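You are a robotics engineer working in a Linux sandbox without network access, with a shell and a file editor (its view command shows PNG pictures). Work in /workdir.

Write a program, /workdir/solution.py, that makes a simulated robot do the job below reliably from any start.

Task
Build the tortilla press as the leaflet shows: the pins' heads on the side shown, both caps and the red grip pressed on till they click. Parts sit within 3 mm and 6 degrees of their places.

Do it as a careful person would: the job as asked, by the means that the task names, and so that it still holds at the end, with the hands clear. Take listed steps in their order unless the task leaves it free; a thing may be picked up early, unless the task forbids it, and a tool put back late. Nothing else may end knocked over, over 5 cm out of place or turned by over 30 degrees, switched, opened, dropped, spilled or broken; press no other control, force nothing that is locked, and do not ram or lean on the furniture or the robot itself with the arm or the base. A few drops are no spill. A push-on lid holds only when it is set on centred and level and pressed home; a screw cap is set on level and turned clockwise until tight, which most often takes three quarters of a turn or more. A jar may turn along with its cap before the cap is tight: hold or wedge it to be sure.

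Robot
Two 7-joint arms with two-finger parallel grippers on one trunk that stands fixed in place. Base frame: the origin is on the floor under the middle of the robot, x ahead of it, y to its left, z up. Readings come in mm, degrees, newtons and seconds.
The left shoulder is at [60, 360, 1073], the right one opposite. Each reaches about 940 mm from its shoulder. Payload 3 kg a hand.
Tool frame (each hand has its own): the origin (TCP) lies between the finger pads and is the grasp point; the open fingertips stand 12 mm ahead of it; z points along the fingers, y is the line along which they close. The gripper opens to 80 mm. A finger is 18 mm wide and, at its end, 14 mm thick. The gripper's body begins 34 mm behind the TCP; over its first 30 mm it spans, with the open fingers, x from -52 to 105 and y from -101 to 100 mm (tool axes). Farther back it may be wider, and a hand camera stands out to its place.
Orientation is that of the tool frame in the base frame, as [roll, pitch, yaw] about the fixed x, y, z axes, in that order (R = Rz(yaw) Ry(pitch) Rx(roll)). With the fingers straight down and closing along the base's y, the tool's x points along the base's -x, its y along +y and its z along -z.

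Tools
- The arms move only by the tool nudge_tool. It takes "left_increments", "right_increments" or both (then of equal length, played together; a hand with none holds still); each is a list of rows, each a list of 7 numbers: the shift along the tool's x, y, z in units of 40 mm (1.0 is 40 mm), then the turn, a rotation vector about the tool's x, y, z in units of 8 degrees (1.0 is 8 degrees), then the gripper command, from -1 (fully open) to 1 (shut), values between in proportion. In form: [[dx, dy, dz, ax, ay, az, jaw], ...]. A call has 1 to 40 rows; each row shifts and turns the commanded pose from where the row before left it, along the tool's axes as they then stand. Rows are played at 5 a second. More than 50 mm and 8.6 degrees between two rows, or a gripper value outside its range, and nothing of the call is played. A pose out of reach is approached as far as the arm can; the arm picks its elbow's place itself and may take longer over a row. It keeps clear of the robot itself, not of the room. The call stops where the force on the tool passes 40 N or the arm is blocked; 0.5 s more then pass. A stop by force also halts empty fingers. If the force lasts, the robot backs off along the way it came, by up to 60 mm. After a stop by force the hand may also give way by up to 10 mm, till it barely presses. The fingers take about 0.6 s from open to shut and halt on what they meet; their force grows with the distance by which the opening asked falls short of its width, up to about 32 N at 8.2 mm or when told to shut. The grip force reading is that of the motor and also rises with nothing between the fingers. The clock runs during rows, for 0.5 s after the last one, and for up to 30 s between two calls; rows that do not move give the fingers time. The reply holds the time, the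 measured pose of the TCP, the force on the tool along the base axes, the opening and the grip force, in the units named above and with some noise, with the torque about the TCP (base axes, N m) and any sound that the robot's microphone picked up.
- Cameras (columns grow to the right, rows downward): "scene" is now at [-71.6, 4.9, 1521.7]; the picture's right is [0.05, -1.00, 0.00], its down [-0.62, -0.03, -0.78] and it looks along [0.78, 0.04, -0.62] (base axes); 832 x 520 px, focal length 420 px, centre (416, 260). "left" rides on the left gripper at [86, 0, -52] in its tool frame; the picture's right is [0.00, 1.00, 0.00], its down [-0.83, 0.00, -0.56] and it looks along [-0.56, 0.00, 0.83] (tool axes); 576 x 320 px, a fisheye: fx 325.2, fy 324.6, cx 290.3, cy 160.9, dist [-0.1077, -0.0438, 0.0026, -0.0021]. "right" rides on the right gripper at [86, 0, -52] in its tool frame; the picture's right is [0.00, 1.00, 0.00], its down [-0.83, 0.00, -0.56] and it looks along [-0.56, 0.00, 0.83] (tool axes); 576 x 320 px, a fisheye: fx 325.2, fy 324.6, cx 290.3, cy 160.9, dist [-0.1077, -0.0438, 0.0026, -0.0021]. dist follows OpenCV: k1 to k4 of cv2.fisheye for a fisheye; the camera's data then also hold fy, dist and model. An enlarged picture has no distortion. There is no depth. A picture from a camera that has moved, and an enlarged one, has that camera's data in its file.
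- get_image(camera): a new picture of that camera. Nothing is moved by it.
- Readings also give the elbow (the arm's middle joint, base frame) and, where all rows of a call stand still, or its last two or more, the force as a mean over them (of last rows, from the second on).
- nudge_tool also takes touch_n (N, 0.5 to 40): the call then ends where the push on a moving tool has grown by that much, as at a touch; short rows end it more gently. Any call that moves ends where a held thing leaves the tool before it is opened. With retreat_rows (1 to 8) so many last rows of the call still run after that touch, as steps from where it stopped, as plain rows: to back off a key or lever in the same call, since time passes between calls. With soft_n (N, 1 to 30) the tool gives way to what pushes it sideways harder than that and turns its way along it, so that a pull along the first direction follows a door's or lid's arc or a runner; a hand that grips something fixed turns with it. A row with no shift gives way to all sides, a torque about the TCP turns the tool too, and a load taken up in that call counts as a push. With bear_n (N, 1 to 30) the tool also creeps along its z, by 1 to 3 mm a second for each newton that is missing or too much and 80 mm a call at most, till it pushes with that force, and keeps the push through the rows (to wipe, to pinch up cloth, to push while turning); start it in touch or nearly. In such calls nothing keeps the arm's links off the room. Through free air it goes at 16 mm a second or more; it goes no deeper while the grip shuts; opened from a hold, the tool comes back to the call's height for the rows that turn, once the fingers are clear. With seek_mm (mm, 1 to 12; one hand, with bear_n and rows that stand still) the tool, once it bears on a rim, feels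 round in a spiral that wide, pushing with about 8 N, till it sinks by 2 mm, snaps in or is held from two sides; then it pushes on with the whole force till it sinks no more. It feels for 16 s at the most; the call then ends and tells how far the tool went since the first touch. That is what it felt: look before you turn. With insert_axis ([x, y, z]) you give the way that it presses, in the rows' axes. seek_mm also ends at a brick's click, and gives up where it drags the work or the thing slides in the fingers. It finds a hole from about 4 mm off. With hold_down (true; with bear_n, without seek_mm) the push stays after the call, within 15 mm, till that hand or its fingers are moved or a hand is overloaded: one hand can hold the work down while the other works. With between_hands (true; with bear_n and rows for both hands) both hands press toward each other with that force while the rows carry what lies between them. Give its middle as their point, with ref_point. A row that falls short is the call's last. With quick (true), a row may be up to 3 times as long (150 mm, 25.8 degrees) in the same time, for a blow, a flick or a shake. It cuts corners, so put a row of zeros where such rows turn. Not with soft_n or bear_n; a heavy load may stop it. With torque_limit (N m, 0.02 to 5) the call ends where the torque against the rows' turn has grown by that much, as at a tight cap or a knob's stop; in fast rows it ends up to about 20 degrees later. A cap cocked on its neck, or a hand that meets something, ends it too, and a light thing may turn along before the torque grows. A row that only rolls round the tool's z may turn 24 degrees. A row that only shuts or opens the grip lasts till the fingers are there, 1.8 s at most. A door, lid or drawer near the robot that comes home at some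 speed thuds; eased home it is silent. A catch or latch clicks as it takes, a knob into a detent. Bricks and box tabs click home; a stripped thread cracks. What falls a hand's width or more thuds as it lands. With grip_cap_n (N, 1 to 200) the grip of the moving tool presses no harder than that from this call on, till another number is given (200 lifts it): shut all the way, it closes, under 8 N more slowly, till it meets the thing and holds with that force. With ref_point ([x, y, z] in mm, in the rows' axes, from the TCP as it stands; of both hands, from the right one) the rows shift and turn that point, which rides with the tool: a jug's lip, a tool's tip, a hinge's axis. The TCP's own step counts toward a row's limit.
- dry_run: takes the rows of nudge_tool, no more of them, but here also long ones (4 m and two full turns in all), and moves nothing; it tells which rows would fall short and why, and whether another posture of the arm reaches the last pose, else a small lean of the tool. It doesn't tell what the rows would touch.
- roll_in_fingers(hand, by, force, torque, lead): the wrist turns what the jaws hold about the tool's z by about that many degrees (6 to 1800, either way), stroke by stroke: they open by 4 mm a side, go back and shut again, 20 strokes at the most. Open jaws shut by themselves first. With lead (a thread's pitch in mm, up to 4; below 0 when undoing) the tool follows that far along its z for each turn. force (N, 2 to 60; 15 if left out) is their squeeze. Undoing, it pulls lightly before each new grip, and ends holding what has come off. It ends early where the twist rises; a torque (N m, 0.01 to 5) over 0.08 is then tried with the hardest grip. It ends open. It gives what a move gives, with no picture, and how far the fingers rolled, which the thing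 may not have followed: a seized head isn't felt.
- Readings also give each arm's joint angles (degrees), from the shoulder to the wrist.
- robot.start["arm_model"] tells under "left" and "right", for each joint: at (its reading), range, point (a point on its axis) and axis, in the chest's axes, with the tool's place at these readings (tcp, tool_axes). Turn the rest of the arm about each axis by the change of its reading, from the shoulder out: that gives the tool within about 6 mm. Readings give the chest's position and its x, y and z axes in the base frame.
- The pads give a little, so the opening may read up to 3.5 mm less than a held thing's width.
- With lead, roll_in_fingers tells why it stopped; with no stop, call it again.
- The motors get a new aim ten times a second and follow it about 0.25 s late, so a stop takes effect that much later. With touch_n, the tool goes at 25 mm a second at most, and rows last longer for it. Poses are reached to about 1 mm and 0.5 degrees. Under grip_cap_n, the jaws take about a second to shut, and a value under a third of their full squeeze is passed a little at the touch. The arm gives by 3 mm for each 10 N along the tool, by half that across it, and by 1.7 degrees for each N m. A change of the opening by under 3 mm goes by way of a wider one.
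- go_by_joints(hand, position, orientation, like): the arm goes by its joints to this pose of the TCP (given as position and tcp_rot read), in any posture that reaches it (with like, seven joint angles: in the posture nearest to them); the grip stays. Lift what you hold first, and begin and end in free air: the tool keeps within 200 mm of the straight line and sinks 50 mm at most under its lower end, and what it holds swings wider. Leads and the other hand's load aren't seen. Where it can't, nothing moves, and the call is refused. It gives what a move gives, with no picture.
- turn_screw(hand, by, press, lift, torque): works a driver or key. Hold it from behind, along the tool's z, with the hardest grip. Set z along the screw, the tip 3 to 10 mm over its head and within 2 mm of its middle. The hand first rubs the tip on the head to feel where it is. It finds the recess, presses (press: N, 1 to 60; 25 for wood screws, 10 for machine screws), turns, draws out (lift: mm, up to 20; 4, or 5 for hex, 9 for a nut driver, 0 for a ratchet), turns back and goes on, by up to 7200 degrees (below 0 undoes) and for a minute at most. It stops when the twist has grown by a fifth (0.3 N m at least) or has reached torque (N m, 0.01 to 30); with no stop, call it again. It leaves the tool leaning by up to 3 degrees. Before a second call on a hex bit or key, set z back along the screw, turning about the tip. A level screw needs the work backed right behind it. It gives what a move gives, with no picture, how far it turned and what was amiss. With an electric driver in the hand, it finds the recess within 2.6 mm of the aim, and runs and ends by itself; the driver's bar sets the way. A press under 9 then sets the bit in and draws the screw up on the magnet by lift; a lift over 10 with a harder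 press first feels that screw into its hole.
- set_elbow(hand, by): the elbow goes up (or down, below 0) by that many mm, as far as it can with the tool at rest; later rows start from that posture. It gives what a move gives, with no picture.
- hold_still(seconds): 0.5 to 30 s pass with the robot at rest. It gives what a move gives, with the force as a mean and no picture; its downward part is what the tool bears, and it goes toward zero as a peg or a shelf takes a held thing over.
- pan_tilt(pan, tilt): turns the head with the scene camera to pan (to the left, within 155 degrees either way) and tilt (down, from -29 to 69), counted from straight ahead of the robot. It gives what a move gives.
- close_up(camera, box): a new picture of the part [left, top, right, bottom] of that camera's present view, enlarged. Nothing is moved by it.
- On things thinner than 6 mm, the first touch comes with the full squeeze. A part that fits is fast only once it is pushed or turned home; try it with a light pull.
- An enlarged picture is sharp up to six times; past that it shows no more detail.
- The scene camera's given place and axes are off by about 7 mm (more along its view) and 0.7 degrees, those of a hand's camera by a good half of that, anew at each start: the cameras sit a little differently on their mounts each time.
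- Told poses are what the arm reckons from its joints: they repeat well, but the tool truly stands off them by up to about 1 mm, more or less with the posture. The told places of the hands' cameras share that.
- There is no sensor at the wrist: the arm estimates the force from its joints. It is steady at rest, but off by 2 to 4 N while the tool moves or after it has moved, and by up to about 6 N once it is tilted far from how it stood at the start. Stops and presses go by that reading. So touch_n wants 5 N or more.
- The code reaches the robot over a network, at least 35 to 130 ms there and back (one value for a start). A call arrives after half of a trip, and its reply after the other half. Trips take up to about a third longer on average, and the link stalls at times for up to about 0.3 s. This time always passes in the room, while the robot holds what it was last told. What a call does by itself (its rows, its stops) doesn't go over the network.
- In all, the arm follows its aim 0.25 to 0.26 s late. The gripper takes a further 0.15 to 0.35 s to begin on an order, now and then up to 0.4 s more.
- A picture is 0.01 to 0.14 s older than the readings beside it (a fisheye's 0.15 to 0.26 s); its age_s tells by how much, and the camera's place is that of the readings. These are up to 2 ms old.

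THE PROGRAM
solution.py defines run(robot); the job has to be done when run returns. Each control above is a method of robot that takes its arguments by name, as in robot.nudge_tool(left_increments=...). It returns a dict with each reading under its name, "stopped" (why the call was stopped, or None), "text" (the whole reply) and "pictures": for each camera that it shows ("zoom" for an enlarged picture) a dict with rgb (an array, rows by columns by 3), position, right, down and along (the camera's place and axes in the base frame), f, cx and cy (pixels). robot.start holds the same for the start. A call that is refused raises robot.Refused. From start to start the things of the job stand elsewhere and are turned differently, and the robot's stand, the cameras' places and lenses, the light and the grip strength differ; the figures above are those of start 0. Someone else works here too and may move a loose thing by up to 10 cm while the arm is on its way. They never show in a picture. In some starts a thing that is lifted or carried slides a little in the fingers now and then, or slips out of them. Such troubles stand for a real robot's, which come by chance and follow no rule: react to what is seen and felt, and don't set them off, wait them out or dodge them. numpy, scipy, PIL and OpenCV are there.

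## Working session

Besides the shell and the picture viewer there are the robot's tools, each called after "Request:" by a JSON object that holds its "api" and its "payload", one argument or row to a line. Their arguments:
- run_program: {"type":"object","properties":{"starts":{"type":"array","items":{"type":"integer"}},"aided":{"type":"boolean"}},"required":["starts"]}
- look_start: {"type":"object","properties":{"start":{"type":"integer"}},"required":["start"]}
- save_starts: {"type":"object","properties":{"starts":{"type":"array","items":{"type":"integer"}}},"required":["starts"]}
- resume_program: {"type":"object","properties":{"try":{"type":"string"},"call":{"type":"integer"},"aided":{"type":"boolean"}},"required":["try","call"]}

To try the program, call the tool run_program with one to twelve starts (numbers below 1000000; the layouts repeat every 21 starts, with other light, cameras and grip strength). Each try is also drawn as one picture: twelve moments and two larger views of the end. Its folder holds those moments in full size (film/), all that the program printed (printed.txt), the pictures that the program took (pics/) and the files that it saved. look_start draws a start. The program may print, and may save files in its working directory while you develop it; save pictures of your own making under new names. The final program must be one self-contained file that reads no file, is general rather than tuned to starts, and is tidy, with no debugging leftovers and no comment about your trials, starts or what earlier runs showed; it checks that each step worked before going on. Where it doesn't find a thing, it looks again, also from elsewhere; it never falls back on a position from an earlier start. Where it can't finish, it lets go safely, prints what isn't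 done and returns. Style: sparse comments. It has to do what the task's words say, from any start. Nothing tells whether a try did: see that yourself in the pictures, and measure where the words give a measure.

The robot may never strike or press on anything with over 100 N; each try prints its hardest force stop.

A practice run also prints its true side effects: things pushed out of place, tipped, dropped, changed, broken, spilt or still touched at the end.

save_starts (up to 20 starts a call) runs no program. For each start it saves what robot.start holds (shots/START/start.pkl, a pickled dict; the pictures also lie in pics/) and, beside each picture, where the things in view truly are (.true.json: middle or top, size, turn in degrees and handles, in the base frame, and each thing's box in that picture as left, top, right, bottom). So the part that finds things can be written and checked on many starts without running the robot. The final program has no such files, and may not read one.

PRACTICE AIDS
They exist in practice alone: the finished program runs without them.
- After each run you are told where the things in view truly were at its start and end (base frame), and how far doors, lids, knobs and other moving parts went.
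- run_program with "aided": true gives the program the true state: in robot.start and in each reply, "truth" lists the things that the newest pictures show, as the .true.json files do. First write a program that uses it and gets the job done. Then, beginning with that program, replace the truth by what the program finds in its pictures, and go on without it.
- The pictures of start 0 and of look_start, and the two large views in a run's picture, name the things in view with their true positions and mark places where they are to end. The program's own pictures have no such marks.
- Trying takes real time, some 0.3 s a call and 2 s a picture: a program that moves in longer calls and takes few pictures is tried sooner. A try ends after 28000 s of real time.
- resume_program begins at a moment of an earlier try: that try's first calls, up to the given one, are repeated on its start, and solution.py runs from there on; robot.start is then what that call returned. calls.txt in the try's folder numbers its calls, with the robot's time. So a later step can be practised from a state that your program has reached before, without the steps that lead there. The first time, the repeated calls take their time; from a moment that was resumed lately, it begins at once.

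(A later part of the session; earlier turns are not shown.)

```bash
cd /workdir; cat src/b_vision.py src/c_room.py
```

```text
# ---------------------------------------------------------------- pictures

# Mean and spread of log(red / green) and log(green / blue), against the grey of the room.
COLOURS = {'brown': (0.37, 0.25, 0.10, 0.13), 'beech': (0.19, 0.32, 0.08, 0.11), 'teal': (-0.60, -0.02, 0.25, 0.12),
           'red': (0.88, 0.12, 0.25, 0.15), 'brass': (0.20, 0.80, 0.12, 0.28), 'steel': (0.01, 0.0, 0.08, 0.10)}


def logs(rgb):
    return np.log(rgb.astype(np.float32) + 8)


def chroma(rgb):
    return -np.diff(logs(rgb), axis=-1)


def grey_of(rgb):
    tones = chroma(rgb[::3, ::3])[(rgb[::3, ::3].min(-1) > 50) & (rgb[::3, ::3].max(-1) < 245)]
    grey = np.median(tones, 0)
    for reach in (0.2, 0.1, 0.06):
        grey = np.median(tones[norm(tones - grey, axis=1) < reach], 0)
    return grey


def likeness(tones, colour):
    model = np.array(COLOURS[colour], np.float32)
    return np.exp(-0.5 * (((tones - model[:2]) / model[2:]) ** 2).sum(-1))


def edge_maps(rgb):
    """Edge strength from 0 to 1 for each of eight directions of the normal."""
    image = cv2.GaussianBlur(np.log(rgb.astype(np.float32) + 25), (0, 0), 0.7)
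    gx, gy = (cv2.Sobel(image, cv2.CV_32F, *d, scale=1 / 8) for d in ((1, 0), (0, 1)))
    xx, xy, yy = (gx * gx).sum(-1), (gx * gy).sum(-1), (gy * gy).sum(-1)
    maps = []
    for a in np.arange(8) * np.pi / 8:
        across = np.cos(a) ** 2 * xx + np.sin(2 * a) * xy + np.sin(a) ** 2 * yy
        strength = np.maximum(across - 4 * (xx + yy - across), 0)
        maps.append((strength / (strength + 0.045 ** 2)).astype(np.float32))
    return maps


class Shot:
    """A picture without distortion, and the pose of its camera."""

    def __init__(self, rgb, f, centre, pose, grey, screen=()):
        self.rgb, self.f, self.centre, self.pose, self.grey = rgb, f, np.array(centre), pose, grey
        self.screen = list(screen)
        self.size = np.array(rgb.shape[1::-1])
        self.smooth = cv2.GaussianBlur(rgb.astype(np.float32) / 100, (0, 0), 0.9)

    def project(self, points):
        q = (points - self.pose[:3, 3]) @ self.pose[:3, :3]
        return self.centre + self.f * q[..., :2] / np.maximum(q[..., 2:], 5)

    def inside(self, pixels, border=4):
        return ((pixels > border) & (pixels < self.size - 1 - border)).all(-1)

    def scale(self, points):
        return self.f / max(np.median((points - self.pose[:3, 3]) @ self.pose[:3, 2]), 20)

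    def sample(self, image, pixels):
        return cv2.remap(image, pixels.astype(np.float32), None, cv2.INTER_LINEAR, borderMode=cv2.BORDER_REPLICATE)

    def from_above(self, image, xs, ys, z):
        return self.sample(image, self.project(grid(xs, ys, [z])).reshape(len(xs), len(ys), 2))

    def hidden(self, points, cover):
        rays, hit = unit(self.pose[:3, 3] - points), np.zeros(len(points), bool)
        for shape, T in cover:
            near = ~hit & (norm(np.cross(apply(T, shape.centre) - points, rays), axis=1) < shape.radius)
            if near.any():
                p, r = apply(inv(T), points[near]), rays[near] @ T[:3, :3]
                hit[near] = np.any([s.blocks(p, r) for s in shape.solids], 0)
        return hit

    def edges(self, shape, T, cover=(), most=900):
        """The edge points of a shape that this picture should show, their normals in it, and their weights."""
        rays = unit(apply(inv(T), self.pose[:3, 3]) - shape.points)
        a, b = (shape.face1 * rays).sum(1), (shape.face2 * rays).sum(1)
        outline = (a > 0) != (b > 0)
        shown = outline | ((shape.sharp | shape.drawn) & (np.minimum(a, b) > 0.12))
        index = np.flatnonzero(shown & self.inside(self.project(apply(T, shape.points))))
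        sizes = np.bincount(shape.feature[index])
        # Small features get more than their share of the points: they tell one end from the other.
        share = 1.3 * most / np.sqrt(sizes[shape.feature[index]]) / max(np.sqrt(sizes).sum(), 1)
        index = index[np.diff(np.cumsum(np.minimum(share, 1)).astype(int), prepend=0) > 0]
        if len(shape.skin):
            index = index[~self.hidden(apply(T, shape.points[index]), [(shape, T), *self.screen, *cover])]
        points = apply(T, shape.points[index])
        along = unit(self.project(points + 0.01 * shape.tangents[index] @ T[:3, :3].T) - self.project(points))
        return shape.points[index], along[:, ::-1] * [1, -1], np.where(outline | shape.drawn, 1, 0.4)[index]

    def steps(self, pixels, normals, reach):
        """Offsets and heights of the five strongest changes along each normal."""
        k = np.arange(-reach - 2, reach + 3)
        line = pixels[:, None] + k[:, None] * normals[:, None]
        sideways = (normals[:, ::-1] * [1, -1])[:, None]
        profile = np.mean([self.sample(self.smooth, line + o * sideways) for o in (-2, -1, 0, 1, 2)], 0)
        change = norm(profile[:, 2:] - profile[:, :-2], axis=-1)
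        a, b, c = change[:, :-2], change[:, 1:-1], change[:, 2:]
        heights = np.where((b > a) & (b >= c), b, 0)
        offsets = k[2:-2] + 0.5 * (a - c) / np.minimum(a - 2 * b + c, -1e-6)
        best = np.argsort(-heights, 1)[:, :5]
        return np.take_along_axis(offsets, best, 1), np.take_along_axis(heights, best, 1)


class Matcher:
    """Scores many poses of a shape against the edges and colours in a part of a picture."""

    def __init__(self, shot, shape, around, reach, step):
        self.shot, self.shape = shot, shape
        pixels = shot.project(cube(around, reach + shape.radius))
        self.origin = np.clip(pixels.min(0), 0, shot.size - 16).astype(int)
        end = np.clip(pixels.max(0), self.origin + 16, shot.size).astype(int)
        crop = shot.rgb[self.origin[1]:end[1], self.origin[0]:end[0]]
        zoom = min(1, 2.2 / (step * shot.scale(around[None])))
        self.size = np.maximum(np.round((end - self.origin) * zoom), 8).astype(int)
        self.zoom = self.size / (end - self.origin)
        small = cv2.resize(crop, tuple(map(int, self.size)), interpolation=cv2.INTER_AREA)
        maps = [(m + cv2.dilate(m, np.ones((3, 3)))) / 2 for m in edge_maps(small)]
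        maps += [likeness(chroma(small) - shot.grey, colour) for colour in shape.inner]
        self.maps = np.pad(maps, ((0, 0), (1, 1), (1, 1)), constant_values=0.25)

    def lookup(self, layers, points, shifts):
        R, shot = self.shot.pose[:3, :3], self.shot
        q = ((points - shot.pose[:3, 3]) @ R).astype(np.float32) + (shifts @ R).astype(np.float32)[:, None]
        scale = shot.f / np.maximum(q[..., 2], 5)
        u, v = (np.clip((q[..., i] * scale + shot.centre[i] - self.origin[i] + 0.5) * self.zoom[i] + 1,
                        0, self.size[i] + 1).astype(int) for i in (0, 1))
        return self.maps[layers, v, u]

    def scores(self, T, shifts, cover=()):
        shot, shape = self.shot, self.shape
        points, normals, weights = shot.edges(shape, T, cover, 160)
        if len(points) < 12:
            return np.zeros(len(shifts))
        layers = np.round(np.arctan2(normals[:, 1], normals[:, 0]) * 8 / np.pi).astype(int) % 8
        score = self.lookup(layers, apply(T, points), shifts) @ weights / weights.sum()
        tints = []
        for layer, (colour, cloud) in enumerate(shape.inner.items(), 8):
            rays = unit(apply(inv(T), shot.pose[:3, 3]) - cloud)
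            covered = np.any([s.blocks(cloud, rays) & (s.colour != colour) for s in shape.solids], 0)
            cloud = apply(T, cloud[~covered])
            cloud = cloud[~shot.hidden(cloud, shot.screen + list(cover)) & shot.inside(shot.project(cloud))]
            if len(cloud) > 5:
                tints.append(self.lookup(layer, thinned(cloud, 30), shifts).mean(1))
        return score * (0.4 + 0.6 * np.minimum(np.mean(tints, 0) / 0.6, 1)) if tints else score


def search(shot, shape, guesses, shifts, step, cover=lambda T: (), keep=3, landings=None):
    """The best few distinct poses among the guesses, each tried at all shifts or where it lands from them."""
    matcher = Matcher(shot, shape, apply(guesses[0], shape.centre), abs(shifts).max(), step)
    found = []
    for T in guesses:
        moves = landings(T) if landings else shifts
        scores = matcher.scores(T, moves, cover(T))
        found.append((scores.max(), shifted(T, moves[scores.argmax()])))
    best = []
    for score, T in sorted(found, key=lambda f: -f[0]):
        if len(best) < keep and all(np.max(np.divide(apart(T, B), (4 * step, 20))) > 1 for _, B in best):
            best.append((score, T))
    return best


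def fit(shots, shape, T, sigmas, reach, axes=np.eye(3), prior=None, pivot=None, cover=lambda T: ()):
    """Pulls a pose onto the edges in the pictures; gives it with the share of its edges that are found.

    sigmas tell how far it may shift along and turn about the axes from the prior pose.
    """
    prior = T if prior is None else prior
    pivot = prior[:3, 3] if pivot is None else pivot
    both = np.kron(np.eye(2), axes)
    stiffness = both @ np.diag(np.array(sigmas, float) ** -2) @ both.T
    scales = [shot.scale(apply(T, shape.corners)) for shot in shots]
    for width in np.geomspace(max(reach, 0.8 / max(scales)), 0.8 / max(scales), 6):
        seen = []
        for shot, scale in zip(shots, scales):
            points, normals, weights = shot.edges(shape, T, cover(T))
            if len(points) >= 12:
                pixels, blur = shot.project(apply(T, points)), max(0.8, width * scale)
                steps = shot.steps(pixels, normals, int(np.clip(2.5 * blur, 3, 60)))
                seen.append((shot, points, normals, weights, pixels, blur, max(1.3, 0.3 * scale), *steps))
        if not seen:
            return T, 0
        for _ in range(3):
            carried = T @ inv(prior)
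            hub = apply(carried, pivot)
            H, g, shares = stiffness.copy(), -stiffness @ np.r_[hub - pivot, turn_of(carried)], []
            for shot, points, normals, weights, pixels, blur, tolerance, offsets, heights in seen:
                world, R = apply(T, points), shot.pose[:3, :3]
                now = shot.project(world)
                errors = offsets - ((now - pixels) * normals).sum(1)[:, None]
                merits = np.clip(heights / 0.2, 0, 1) * (heights > 0.03) * np.exp(-0.5 * (errors / blur) ** 2)
                error, merit = errors[np.arange(len(now)), merits.argmax(1)], merits.max(1)
                slope = np.c_[normals * shot.f, -((now - shot.centre) * normals).sum(1)] @ R.T
                slope /= ((world - shot.pose[:3, 3]) @ R[:, 2])[:, None]
                J = np.c_[slope, np.radians(np.cross(world - hub, slope))]
                w = 0.3 * merit * weights / blur ** 2
                H, g = H + J.T @ (J * w[:, None]), g + J.T @ (w * error)
                hits = (np.clip(heights / 0.1, 0, 1) * (heights > 0.03) * (abs(errors) < tolerance)).max(1)
                shares.append((np.average(hits, weights=weights), min(weights.sum(), 60)))
            move = np.linalg.solve(H, g)
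            T = shifted(turned(T, move[3:], hub), move[:3])
    found, counts = np.transpose(shares)
    return T, np.average(found, weights=counts)


# ---------------------------------------------------------------- the counter and what lies on it

COUNTER_HEIGHT, COUNTER_DEPTH = 915, 480
TINTS = {'base': 'brown', 'plate': 'brown', 'block': 'teal', 'lever': 'beech', 'grip': 'red', 'rest': 'beech',
         'cap': 'brass', 'pin': 'steel'}
# For a part that has fallen on others: the steps in which it is shifted and turned, and its greatest slant.
PROPPED = {'plate': (10, 9, 36), 'lever': (6, 6, 18), 'block': (3.5, 15, 45), 'grip': (4, 10, 40), 'pin': (3.5, 10, 40),
           'cap': (2, 15, 30)}
PIN_SLOTS = [frame((0, y, 14.7)) for y in (-28, 28)]


def stances(kind):
    """The ways in which a part can lie on a level face; the usual one comes first."""
    usual = frame((0, 0, SHAPES[kind].height))
    return {'pin': [frame((0, 0, 7.4), rot(Y * 4))],
            'cap': [usual, frame((0, 0, 10), rot(Y * 90)), frame((0, 0, 10), rot(Y * -90))],
            'block': [usual, frame((0, 0, 20), rot(Y * 90)), frame((0, 0, 28), rot(X * 90))],
            'lever': [usual, frame((0, 0, 16), rot(X * 90))]}.get(kind, [usual])


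def camera_pose(picture):
    axes = Rotation.from_matrix(np.c_[picture['right'], picture['down'], picture['along']]).as_matrix()
    return frame(picture['position'], axes)


class Room:
    """What is known of the counter and the things on it."""

    def __init__(self):
        kinds = ['leaflet', 'base', 'plate', 'block', 'lever', 'grip', 'rest', 'cap', 'cap', 'pin', 'pin']
        self.things = [Thing(kind) for kind in kinds]
        self.leaflet, self.base, self.plate, _, _, _, self.rest = self.things[:7]
        self.top, self.front, self.right = COUNTER_HEIGHT, None, None
        self.misses = []

    def known(self, *but):
        return [t for t in self.things if t.local is not None and t not in but]

    def others(self, thing):
        return [t for t in self.known(thing) if t.carrier is not thing]

    def floor_at(self, x, y):
        """The height of what lies under a point: the counter, the base or the plate on it."""
        slabs = [t for t in (self.base, self.plate) if t.local is not None
                 and t.shape.solids[0].distance(apply(inv(t.pose), [[x, y, t.pose[2, 3] + 10]]))[0] < 0]
        return max([self.top] + [t.pose[2, 3] + t.shape.solids[0].hi[2] for t in slabs])

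    def landings(self, thing, shifts, step):
        """A function for the moves that bring a pose, from each of these shifts, down on what lies there."""
        def cells(points):
            return np.round(points[:, :2] / 2).astype(np.int32)

        heights = np.full((1000, 1000), self.top, np.float32)
        solids = [apply(t.pose, s.edges[:, 0]) for t in self.others(thing) for s in t.shape.solids]
        for points in sorted(solids, key=lambda p: p[:, 2].max()):
            cv2.fillConvexPoly(heights, cv2.convexHull(cells(points + 1000 * Y)), points[:, 2].max())
        # The shifts are coarse, so a part may also have passed what it only just touches.
        reliefs = heights, cv2.erode(heights, np.ones((int(step + 2) | 1,) * 2))
        body = thing.shape.solids[0]
        faces = hull_points(*np.c_[body.lo, body.hi].ravel(), 13, 0)[:, :3]
        surface = np.vstack([thinned(thing.shape.skin, 70), faces[body.distance(faces) < 1]])

        def moves(T):
            points = apply(T, surface).astype(np.float32)
            index = (cells(shifts) @ (1, 1000))[:, None] + cells(points + 1000 * Y) @ (1, 1000)
            drops = [(relief.take(index, mode='clip') - points[:, 2]).max(1) for relief in reliefs]
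            return np.vstack([shifts + np.outer(drops[0], Z), (shifts + np.outer(drops[1], Z))[drops[1] < drops[0]]])
        return moves

    def is_propped(self, thing, T):
        """Whether a part that has been in a hand rests on something other than a floor."""
        x, y, z = apply(T, thing.shape.centre)
        heights = [apply(stance, thing.shape.centre)[2] for stance in stances(thing.kind)]
        return thing.handled and abs(z - self.floor_at(x, y) - heights).min() > 2.5

    def cover(self, thing, riders_only=False):
        """What may hide a thing, for any pose that it is tried in."""
        def shapes(T):
            return [(t.shape, T @ t.local if t.carrier is thing else t.pose) for t in self.known(thing)
                    if t.carrier is thing or not riders_only]
        return shapes

    def find_counter(self, shot):
        """The front edge is the long line that has the widest blank stretch behind it; it ends at the right corner."""
        xs, ys = np.arange(330, 1000, 2.0), np.arange(550, -800, -2.0)
        strength = cv2.dilate(edge_maps(shot.from_above(shot.rgb, xs, ys, self.top))[4], np.ones((3, 1)))
        strength *= shot.inside(shot.project(grid(xs, ys, [self.top]))).reshape(strength.shape)
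        rows, columns = np.indices(strength.shape, np.float32)
        sheared = np.array([shot.sample(strength, np.dstack([columns, rows + slope * ys / 2]))
                            for slope in np.linspace(-0.06, 0.06, 31)])
        lines = np.percentile(sheared[..., ys > -300], 25, axis=2)
        marked = np.r_[np.flatnonzero(lines.max(0) > 0.25), len(xs)]
        if len(marked) < 2 or np.diff(marked).max() < 100:
            raise Setback('the edge of the counter is not in view')
        last = marked[np.diff(marked).argmax()]
        near = slice(max(last - 5, 0), last + 1)
        slope, row = np.unravel_index(sheared[:, near][..., ys > -300].mean(2).argmax(), lines[:, near].shape)
        line = sheared[slope, near][row]
        self.front, self.right = xs[near][row], ys[np.where(ys > -200, 0, line - 0.2).cumsum().argmax()]
        if self.right < ys[-1] + 80:
            raise Setback('the end of the counter is not in view')

    def settle(self, shots, thing, T, reach, slack=1.0):
        """Fits the pose of a thing that lies on something; slack is how well its height is known."""
        slack, tilt = (4, 4) if self.is_propped(thing, T) else (slack, 2.5 if thing.kind == 'pin' else 0.3)
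        return fit(shots, thing.shape, T, (10, 10, slack, tilt, tilt, 5), reach, cover=self.cover(thing))

    def match(self, shot, thing, guess, reach, turn, slack=1.0):
        """The best pose near a guess, and a merit from 0 to 1."""
        shape = thing.shape
        step = max(min(shape.radius / 9, 4.5) * (1 if reach > 12 else 0.6), 1.5 / shot.scale(guess[None, :3, 3]))
        yaws = spread(turn, min(np.degrees(1.3 * step / shape.radius), 8))
        shifts = grid(spread(reach, step), spread(reach, step), [0])
        found = search(shot, shape, [turned(guess, Z * a) for a in yaws], shifts, step,
                       self.cover(thing, turn > 20))
        best = guess, 0
        for score, T in found:
            if score > 0.8 * found[0][0]:
                T, support = self.settle([shot], thing, T, step, slack)
                best = max(best, (T, np.sqrt(score * support)), key=lambda b: b[1])
        return best

    def match_propped(self, shot, thing, point, slanted):
        """The best pose near the line of sight to a point for a part that has fallen on others, and its merit."""
        shape, ray = thing.shape, point - shot.pose[:3, 3]
        step, angle, slant = PROPPED[thing.kind]
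        tips = grid(spread(slant, angle), spread(slant, angle), [0])
        tips = rot(tips[(abs(tips[:, :2]).min(1) <= angle) & (tips.any(1) == slanted)])
        turns = [rot(Z * yaw) @ tip @ stance[:3, :3]
                 for yaw in range(0, 360, angle) for tip in tips for stance in stances(thing.kind)]
        reach, ahead = 0.35 * shape.radius + 9, unit(ray * (X + Y))
        shifts = grid(spread(reach - 60 * ray @ ahead / ray[2], step), spread(reach, step))
        shifts = shifts @ [ahead, np.cross(Z, ahead)]
        guesses = [frame(point - R @ shape.centre, R) for R in turns]
        best, play = (guesses[0], 0), (10, 10, 3, 5, 5, 5) if slanted else (10, 10, 0.5, 0.5, 0.5, 5)
        for _, T in search(shot, shape, guesses, shifts, step, keep=6, landings=self.landings(thing, shifts, step)):
            T, merit = self.match(shot, thing, fit([shot], shape, T, play, step, cover=self.cover(thing))[0], 2, 1)
            best = max(best, (T, merit * self.is_free(thing, T) - 0.04 * slanted), key=lambda b: b[1])
        return best

    def reconsider(self, shot, thing, reach, slack):
        """As match, but for a thing seen only from afar: it may lie the other way round, on another side or aslant."""
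        T, shape = thing.pose, thing.shape
        middle, whole = apply(T, shape.centre), reach > shape.radius / 8

        def better(found, handicap=0.0):
            return found if found[1] - handicap > best[1] else best

        best = self.match(shot, thing, T, reach, reach, slack)
        if whole:
            reverse = turned(T, (T[:3, 2] if thing.kind == 'cap' else Z) * 180, middle)
            best = better(self.match(shot, thing, reverse, max(reach, shape.radius / 4), reach, slack))
        if best[1] < 0.65 and len(stances(thing.kind)) > 1:
            spot = level(*middle[:2], self.floor_at(*middle[:2]))
            best = better(max((self.match(shot, thing, spot @ stance, reach, 180, slack)
                               for stance in stances(thing.kind)), key=lambda found: found[1]), 0.08)
        for slanted in (False, True) if thing.handled and whole else ():
            if best[1] < (0.7 if slanted or not self.is_propped(thing, best[0]) else 1):
                best = better(self.match_propped(shot, thing, middle, slanted))
        return best

    def spots(self, shot, thing, z, tint, count=4):
        """Where the picture has the colour of a thing, apart from the things that are accounted for."""
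        free = np.ones(shot.rgb.shape[:2], np.float32)
        for other in self.others(thing):
            for solid in other.shape.solids:
                outline = cv2.convexHull(shot.project(apply(other.pose, solid.edges[:, 0])).astype(np.int32))
                if solid.colour in (None, tint) or (tint == 'steel' and not thing.handled):
                    cv2.fillConvexPoly(free, outline, 0)
                elif tint == 'steel':
                    cv2.polylines(free, [outline], True, 0, 3)
        xs, ys = self.front + np.arange(0, COUNTER_DEPTH, 2.0), np.arange(self.right, 900, 2.0)
        view = shot.from_above(shot.rgb, xs, ys, z)
        heat = likeness(chroma(view) - shot.grey, tint)
        heat *= shot.from_above(cv2.erode(free, np.ones((7, 7)), borderValue=0), xs, ys, z)
        edgy = np.max(edge_maps(view), 0)
        heat *= edgy if thing.kind == 'pin' else np.minimum(cv2.GaussianBlur(edgy, (0, 0), 12) * 25, 1)
        heat = cv2.GaussianBlur(heat, (0, 0), thing.shape.radius / 5, borderType=cv2.BORDER_CONSTANT)
        for _ in range(count):
            i, j = np.unravel_index(heat.argmax(), heat.shape)
            yield xs[i], ys[j]
            cv2.circle(heat, (int(j), int(i)), int(thing.shape.radius / 2.5 + 4), 0, -1)

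    def is_free(self, thing, T):
        if apply(T, thing.shape.centre)[0] > self.front + COUNTER_DEPTH:
            return False
        return all(t.shape.distance(apply(inv(t.pose) @ T, thing.shape.skin)).min() > -7
                   and norm(t.pose[:3, 3] - T[:3, 3]) > 16 for t in self.others(thing))

    def guesses(self, shot, thing):
        """Poses to start from when a thing could be anywhere, each with how far to shift and turn it."""
        if thing.kind == 'leaflet':
            for y in range(0, 800, 160):
                yield level(self.front + 285, y, self.top), 90, 4
            return
        if thing.kind == 'pin' and self.rest.local is not None:
            for slot in PIN_SLOTS:
                yield self.rest.pose @ slot, 6, 4
        for stance in stances(thing.kind):
            height = apply(stance, thing.shape.centre)[2] if thing.shape.radius < 100 else 25
            for x, y in self.spots(shot, thing, self.top + height, TINTS[thing.kind]):
                yield level(x, y, self.top) @ stance, 0.35 * thing.shape.radius + 9, 180
        if thing.kind in ('cap', 'pin', 'block', 'grip'):
            for slab, stance in itertools.product((self.plate, self.base), stances(thing.kind)):
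                if slab.local is not None:
                    z = slab.pose[2, 3] + slab.shape.solids[0].hi[2]
                    for x, y in self.spots(shot, thing, z + stance[2, 3], TINTS[thing.kind]):
                        if abs(self.floor_at(x, y) - z) < 1:
                            yield level(x, y, z) @ stance, 0.35 * thing.shape.radius + 9, 180

    def candidates(self, shot, thing, slack):
        """Poses with their merits. A part that has been in a hand may have fallen on others."""
        z, tints = self.top + 35, [TINTS.get(thing.kind)] + ['beech'] * (thing is self.plate)
        spots = [self.spots(shot, thing, z, tint, 3) for tint in tints if thing.handled]
        points = [np.array([x, y, z]) for ranked in zip(*spots) for x, y in ranked]
        yield from (self.match_propped(shot, thing, point, False) for point in points)
        yield from (self.match(shot, thing, *guess, slack) for guess in self.guesses(shot, thing))
        yield from (self.match_propped(shot, thing, point, True) for point in points[:2])

    def find(self, shot, thing, slack, close=False):
        """Looks for a thing all over a picture; from afar, not where a closer look has missed it twice."""
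        best, before = (None, 0.45), thing.local
        misses = np.reshape([p for kind, p in self.misses if kind == thing.kind and not close], (-1, 3))
        thing.local = None
        if thing is self.rest and not any(t.kind == 'pin' for t in self.known()):
            thing.shape = SHAPES['full rest']
        for T, merit in self.candidates(shot, thing, slack):
            if merit > best[1] and self.is_free(thing, T) and (norm(misses - T[:3, 3], axis=1) < 10).sum() < 2:
                best = T, merit
            if best[1] > (0.55 if thing.kind == 'pin' else 0.68):
                break
        thing.shape = SHAPES[thing.kind]
        thing.local = before if best[0] is None and thing in (self.base, self.leaflet) else best[0]
        return best[0] is not None

    def survey(self, shot, slack=0.25):
        """Confirms where the loose things were, and looks all over the counter for those that are not there."""
        loose = [t for t in self.things if t.carrier is None]
        if self.plate.handled and self.plate.local is None:
            self.find(shot, self.plate, slack)  # It may hide much of the base.
        lost = [t for t in loose if t.local is None]
        for thing in [t for t in loose if t not in lost]:
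            T, merit = self.match(shot, thing, thing.pose, 8, 3, slack)
            if merit < 0.52 or sum(k == thing.kind and norm(p - T[:3, 3]) < 10 for k, p in self.misses) > 1:
                lost.append(thing)
            elif apart(T, thing.pose)[0] > 8:
                thing.pose = T
        for thing in lost:
            if thing not in (self.base, self.leaflet):
                thing.local = None
        for thing in sorted(lost, key=self.things.index):
            self.find(shot, thing, slack)

    def rest_under(self, pin):
        """The pose of the rest as a pin in one of its slots has it; None if the pin lies elsewhere."""
        poses = (level(*pin.pose[:2, 3], self.top + slot[2, 3], yaw_of(pin.pose)) @ inv(slot) for slot in PIN_SLOTS)
        return next((T for T in poses if self.rest.local is not None and max(apart(T, self.rest.pose)) < 10), None)

    def on_rest(self):
        return [t for t in self.known() if t.kind == 'pin' and self.rest_under(t) is not None]

    def register(self, shot, seen):
        """The error in the pose of the scene camera, from where its picture puts the base and where that truly is."""
        T, _ = fit([shot], self.base.shape, seen, (6, 6, 9, 0.6, 0.6, 0.6), 2, shot.pose[:3, :3],
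                   self.base.pose, shot.pose[:3, 3], self.cover(self.base))
        return inv(shot.pose) @ self.base.pose @ inv(T) @ shot.pose
```

```bash
cd /workdir; sed -n 1,330p src/f_job.py
```

```text
# ---------------------------------------------------------------- looking at parts and moving them about

class Worker:
    def __init__(self, robot):
        self.body, self.room = Body(robot), Room()
        self.plan, self.base = Planner(self.room), self.room.base
        self.left, self.right = self.body.arms
        self.ready = False

    def travel(self, arm, goal, then=None):
        first, joints, rest = self.plan.way(arm, goal, 22 if arm.load else 36, goal if then is None else then)
        if first:
            self.body.follow(arm, first)
        if joints is not None:
            self.body.swing_elbow(arm, joints)
            if any(self.plan.link_gap(arm, posture) < 4 for posture in arm.track(arm.joints, rest)):
                raise Setback(f'the {arm.side} elbow has no room')
        self.body.follow(arm, rest or [goal])
        self.check_load(arm)

    def check_load(self, arm):
        if arm.load and arm.opening < 0.7 * arm.width - 2:
            thing, arm.load = arm.load, None
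            thing.carrier = thing.local = None
            raise Setback(f'the {thing.kind} has slipped out of the hand')

    def park(self, arm):
        goal = PARKING[arm.sign]
        if apart(arm.pose, goal)[0] > 20:
            self.travel(arm, goal)
        joints = arm.posture(goal)
        if norm(arm.elbow(joints) - arm.elbow(arm.joints)) > 90:
            self.body.swing_elbow(arm, joints)

    def first_look(self, attempt):
        body, room = self.body, self.room
        for thing in room.things:
            thing.local = None
        for arm in body.arms:
            arm.asked = 80
        body.play({arm: arm.leg(arm.pose, PARKING[arm.sign], 36) for arm in body.arms}, 1)
        pan, tilt = HEAD_POSES[attempt % len(HEAD_POSES)]
        body.call('pan_tilt', pan=pan, tilt=tilt)
        for arm in body.arms:
            body.calibrate(arm)
        shot = body.panorama(750)
        room.find_counter(shot)
        for thing in (room.leaflet, self.base):
            if not room.find(shot, thing, 10):
                raise Setback(f'the {thing.kind} is not in view')
        seen = self.base.pose
        self.base.pose = level(*seen[:2, 3], room.top, yaw_of(seen))
        self.locate(self.base, slack=3)
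        room.top = self.base.pose[2, 3]
        body.scene_error = room.register(shot, frame(seen[:3, 3], self.base.pose[:3, :3]))
        shot.pose = shot.pose @ body.scene_error
        room.find_counter(shot)
        room.find(shot, room.leaflet, 2)
        room.survey(shot)
        self.ready = True

    def overview(self):
        for arm in self.body.arms:
            self.park(arm)
        self.room.survey(self.body.panorama(self.room.front + 230))

    def look_about(self, kind):
        """Looks along the counter with the hands' cameras for a part that the head does not see."""
        room = self.room
        thing = next(t for t in room.things if t.kind == kind and t.local is None)
        for y in np.arange(room.right + 110, 750, 190):
            arm, middle = self.left if y > 50 else self.right, np.array([room.front + 170, y, room.top])
            if (goal := self.plan.viewpoint(arm, middle, 340)) is not None:
                self.park(self.body.other(arm))
                arm.asked = 80
                self.travel(arm, goal)
                if room.find(self.body.shoot(arm, middle + grid([-190, 190], [-170, 170], [0])), thing, 1, True):
                    return thing
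        raise Setback(f'no {kind} is to be seen')

    def inspect(self, arm, thing, reach, slack=0.7):
        """Finds a loose thing near where it was, with the camera of a hand."""
        shot = self.body.shoot(arm, apply(thing.pose, thing.shape.corners + np.sign(thing.shape.corners) * reach))
        if reach < 8 or (thing is self.base and self.ready):
            T, merit = self.room.match(shot, thing, thing.pose, reach, reach, slack)
        else:
            T, merit = self.room.reconsider(shot, thing, reach, slack)
        if merit < 0.5:
            self.room.misses.append((thing.kind, thing.pose[:3, 3]))
            raise Setback(f'the {thing.kind} is not where it was')
        if thing.shape.radius > 100:
            ends = apply(T, thing.shape.centre + np.outer([-0.85, 0.85], X * thing.shape.hi[0]))
            details = [self.body.shoot(arm, cube(end, 36), 260) for end in ends if arm.sees(end)]
            T = self.room.settle([shot] + details, thing, T, 1.5, slack)[0]
        thing.pose = T
        if thing in self.room.on_rest():
            self.room.rest.pose = self.room.rest_under(thing)
        return shot

    def locate(self, thing, reach=25, slack=0.7, arm=None):
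        """Takes a hand's camera to a loose thing to find it more exactly."""
        arm = arm or (self.left if thing.pose[1, 3] > 0 else self.right)
        self.park(self.body.other(arm))
        goal = self.plan.viewpoint(arm, apply(thing.pose, thing.shape.centre) - (18, 0, 10), 260)
        if goal is None:
            self.room.misses += [(thing.kind, thing.pose[:3, 3])] * 2
            raise Setback(f'the {thing.kind} is out of reach')
        arm.asked = 80
        self.travel(arm, goal)
        return self.inspect(arm, thing, reach, slack)

    def refit(self, shot, thing, sigmas, reach=2.5):
        """Adjusts the pose of a thing of the press in a picture that may show only a part of it."""
        T, support = fit([shot], thing.shape, thing.pose, sigmas, reach, self.base.pose[:3, :3],
                         cover=self.room.cover(thing))
        if support > 0.5:
            thing.pose = T
        return support > 0.5

    def way_out(self, thing):
        """The shift that frees a part: along its seat if it is in one, else up."""
        local = inv(self.base.pose) @ thing.pose
        for seat, (home, way, distance) in SEATS.items():
            offset = (home - local)[:3, 3]
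            if seat.endswith(thing.kind) and norm(np.cross(offset, way)) < 5 and -12 < offset @ way < distance - 6:
                return self.base.pose[:3, :3] @ way * (offset @ way - distance)
        return np.zeros(3)

    def seize(self, arm, thing, usable):
        """Closes a hand on a thing and gives the grasp; None if a closer look leaves no usable one."""
        body = self.body
        self.park(body.other(arm))
        arm.asked = 80
        grasp = self.plan.grasp(arm, thing, usable)
        for share, reach in ((1, 14), (0.4, 5)):
            if grasp:
                self.travel(arm, self.plan.within_reach(arm, backed(grasp.tool, grasp.back * share)), grasp.tool)
                before = thing.pose
                self.inspect(arm, thing, reach)
                same = max(apart(before, thing.pose)) < 2.5 and Grasp(thing.pose @ inv(grasp.held), thing, grasp.width)
                grasp = self.plan.grasp(arm, thing, usable) or same
        if not grasp:
            return None
        body.set_jaws(arm, grasp.opening)
        if apart(arm.pose, backed(grasp.tool, 26))[0] > 8:
            self.travel(arm, backed(grasp.tool, 26), grasp.tool)
        body.trim(arm, backed(grasp.tool, 26), 0.9)
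        if body.feel(arm, grasp.tool, 8, 3):
            raise Setback(f'the fingers met something on their way to the {thing.kind}')
        body.trim(arm, grasp.tool, 0.9)
        body.shut(arm)
        if not grasp.width - 6 < arm.opening < grasp.width + 2.5:
            raise Setback(f'the fingers did not close on the {thing.kind}')
        return grasp

    def take(self, arm, thing, usable):
        if grasp := self.seize(arm, thing, usable):
            thing.attach(arm)
            thing.local = shifted(thing.local, -Y * apply(thing.local, inv(grasp.held)[:3, 3])[1])
            arm.load, arm.width, thing.handled = thing, grasp.width, True
        return bool(grasp)

    def pick(self, arm, thing, usable):
        if taken := self.take(arm, thing, usable):
            self.lift(arm)
        return taken

    def lift(self, arm):
        out = self.way_out(arm.load)
        self.body.go(arm, shifted(arm.pose, out if out.any() else Z * 22), 6)
        self.check_load(arm)

    def let_go(self, arm, carrier=None, back=60):
        if thing := arm.load:
            thing.attach(carrier)
        arm.load = None
        self.body.set_jaws(arm, min(80, arm.opening + 12))
        self.body.go(arm, self.plan.within_reach(arm, backed(arm.pose, back)), 10)

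    def put_down(self, arm, wanted=None):
        """Lays the held part in the place that is wanted, or else as near as can be."""
        thing = arm.load
        self.look_in_hand(arm, [self.body.shoot(arm, apply(thing.pose, thing.shape.corners * 1.3))])
        places = [] if wanted is None else [wanted]
        places += itertools.islice(self.plan.places(thing, [*places, arm.pose][0][:3, 3], arm), 300)
        neat = ((self.plan.setting_down(arm, thing, thing.local, arm.width, place), place) for place in places)
        anyhow = ((self.plan.dropping(arm, place), None) for place in places[::8])
        tool, place = next((way for way in itertools.chain(neat, anyhow) if way[0] is not None), (None, None))
        if tool is None:
            raise Setback(f'there is no place to put the {thing.kind} down')
        self.travel(arm, shifted(tool, Z * 16))
        self.body.feel(arm, shifted(tool, -Z * 1.5), 6, 1.2)
        self.body.go(arm, shifted(arm.pose, Z * 0.8))
        self.check_load(arm)
        self.let_go(arm, back=40)
        thing.pose, thing.handled = place, place is None
        if place is None:
            raise Setback(f'the {thing.kind} could not be put down level')

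    def free_hands(self):
        """Puts down what the hands hold and takes them away from the counter."""
        for arm in sorted(self.body.arms, key=lambda a: a.load is not None):
            with contextlib.suppress(Setback):
                self.check_load(arm)
                if arm.load:
                    self.lift(arm)
                    self.put_down(arm)
            with contextlib.suppress(Setback):
                if arm.load:
                    self.body.feel(arm, shifted(arm.pose, Z * (self.room.top + 12 - arm.pose[2, 3])), 6, 2)
                if arm.load or arm.pose[2, 3] < self.room.top + 160:
                    self.let_go(arm)
            with contextlib.suppress(Setback):
                self.park(arm)

    def look_in_hand(self, arm, shots):
        """Finds how the part lies between the fingers; it may have slid or swung in them."""
        thing, axes, middle = arm.load, arm.pose[:3, :3], arm.pose[:3, 3]
        shape, cover = thing.shape, self.room.cover(thing)
        if shape.period and abs(thing.local[1, 0]) < 0.1:
            flat = turned(thing.local, swing(thing.local[:3, 0], thing.local[:3, 0] * (X + Z)), np.zeros(3))
            thing.local = shifted(flat, -Y * flat[1, 3])
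        rolls = [thing.pose @ frame(R=rot(X * a)) for a in (spread(1, 1) * shape.period / 3 if shape.period else [0])]
        swings = spread(16, 1.5 if shape.radius > 100 else 4)
        guesses = [turned(T, axes[:, 1] * a, middle) for T in rolls for a in swings]
        slides = grid(spread(9, 1.3), [0], spread(9, 1.3)) @ axes.T
        starts = [thing.pose] + [T for _, T in search(shots[0], shape, guesses, slides, 1.3, cover, 2)]
        play = (2, 0.4, 1.5, 1.5 if shape.period else 0.02, 1, 0.4)

        def best_fit(poses, bonus):
            found = [fit(shots, shape, T, play, 2, axes, pivot=middle, cover=cover) for T in poses]
            return max(found, key=lambda f: f[1] + bonus * (f is found[0]))

        T, support = best_fit(starts, 0.1)
        if support < 0.8 and thing.kind == 'pin':
            # The bright stripe along the shaft can pass for its edge.
            tips = apply(arm.pose, Z * 5)
            T, support = best_fit([turned(T, axes[:, 1] * a, tips) for a in (0, -3.5, 3.5, -7, 7)], 0.05)
        if support > 0.45:
            thing.pose = T
        return support > 0.45

    def slide_base(self, yaw, wanted_y):
        """Drags the base to the front of the counter and turns it to a yaw; tells whether there was a way."""
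        body, base = self.body, self.base
        for _ in range(6):
            paths = list(itertools.islice(self.plan.slides(yaw, np.clip(base.pose[1, 3], wanted_y, wanted_y + 35)), 3))
            if paths and apart(paths[0][-1], base.pose)[0] < 18 and abs(wrap(yaw - yaw_of(base.pose))) < 7:
                break
            drags = [(self.plan.drag(body.arms, path), len(path)) for path in paths]
            if not any(drag[3] for drag, _ in drags):
                return False
            arm, hold, opening, path = next((drag for drag, whole in drags if len(drag[3]) > min(whole - 1, 12)),
                                            max((drag for drag, _ in drags), key=lambda drag: len(drag[3])))
            self.park(body.other(arm))
            arm.asked = 80
            self.travel(arm, backed(base.pose @ hold, 75), base.pose @ hold)
            self.inspect(arm, base, 10)
            body.trim(arm, backed(base.pose @ hold, 50), 1)
            if body.feel(arm, base.pose @ hold, 8):
                raise Setback('the fingers met something on their way to the base')
            body.shut(arm, opening)
            if arm.opening < 26:
                raise Setback('the fingers did not close on the base')
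            # The hand takes a part of the weight, so that the base slides without jerks.
            raised = [shifted(T @ hold, Z * (2.5 if opening else 5)) for T in path]
            stopped = body.play({arm: raised + [path[-1] @ hold]}, 2)
            T = arm.pose @ inv(hold)
            base.pose = level(*T[:2, 3], base.pose[2, 3], yaw_of(T))
            self.let_go(arm)
            if stopped and 'left the tool' not in stopped:
                raise Setback('the base met something')
            self.locate(base, arm=arm)
        return True


# ---------------------------------------------------------------- the job

class Builder(Worker):
    def __init__(self, robot):
        super().__init__(robot)
        self.fitted, self.rest_drawn = {}, False

    def fetch(self, arms, seat):
        """Gets a part for a seat into one of these hands."""
        kind = seat.split()[-1]
        parts = [t for t in self.room.known(*self.fitted.values()) if t.kind == kind] or [self.look_about(kind)]
        parts.sort(key=lambda t: not self.way_out(t).any())
        if kind == 'lever' or self.room.is_propped(parts[0], parts[0].pose):
            self.locate(parts[0])
        remedies = [lambda: self.locate(parts[0])]
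        remedies += [lambda: self.draw_out(options), lambda: self.make_room(parts[0])] * 2
        for _ in range(9):
            options = [(arm, thing, self.plan.good_for(arm, thing, seat)) for thing in parts for arm in arms]
            for option in options:
                if self.plan.grasp(*option) and self.pick(*option):
                    return option[0]
            if not self.bring_nearer(options):
                if not remedies:
                    break
                remedies.pop(0)()
        raise Setback(f'there is no way to bring the {kind} to its place')

    def bring_nearer(self, options):
        """Moves a part to where a hand gets a usable grasp on it; tells whether there was a way to try."""
        for giver, (taker, thing, usable) in itertools.product((self.right, self.left), options):
            if (place := self.plan.relay(giver, taker, thing, usable)) is not None:
                if self.pick(giver, thing,
                             lambda g: self.plan.setting_down(giver, thing, g.held, g.width, place) is not None):
                    self.put_down(giver, place)
                return True
        return False

    def make_room(self, thing):
        """Draws the rest nearer for a pin that is too far, or slides the base away from a part that is too near it."""
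        (_, y, z), yaw = thing.pose[:3, 3], yaw_of(self.base.pose)
        if thing in self.room.on_rest() and not self.rest_drawn:
            self.draw_rest(self.right)
        elif abs(y - self.base.pose[1, 3]) < 185 and z < self.room.top + 32:
            if self.slide_base(yaw - wrap(yaw, 180), y + (200 if y < self.base.pose[1, 3] else -235)):
                self.review()

    def draw_out(self, options):
        """Draws a part that is boxed in into the open, with the shut fingers pressed on its top."""
        body, plan, thing = self.body, self.plan, options[0][1]

        def fetchable():
            return any(plan.grasp(*option) or any(plan.relay(giver, *option) is not None for giver in body.arms)
```

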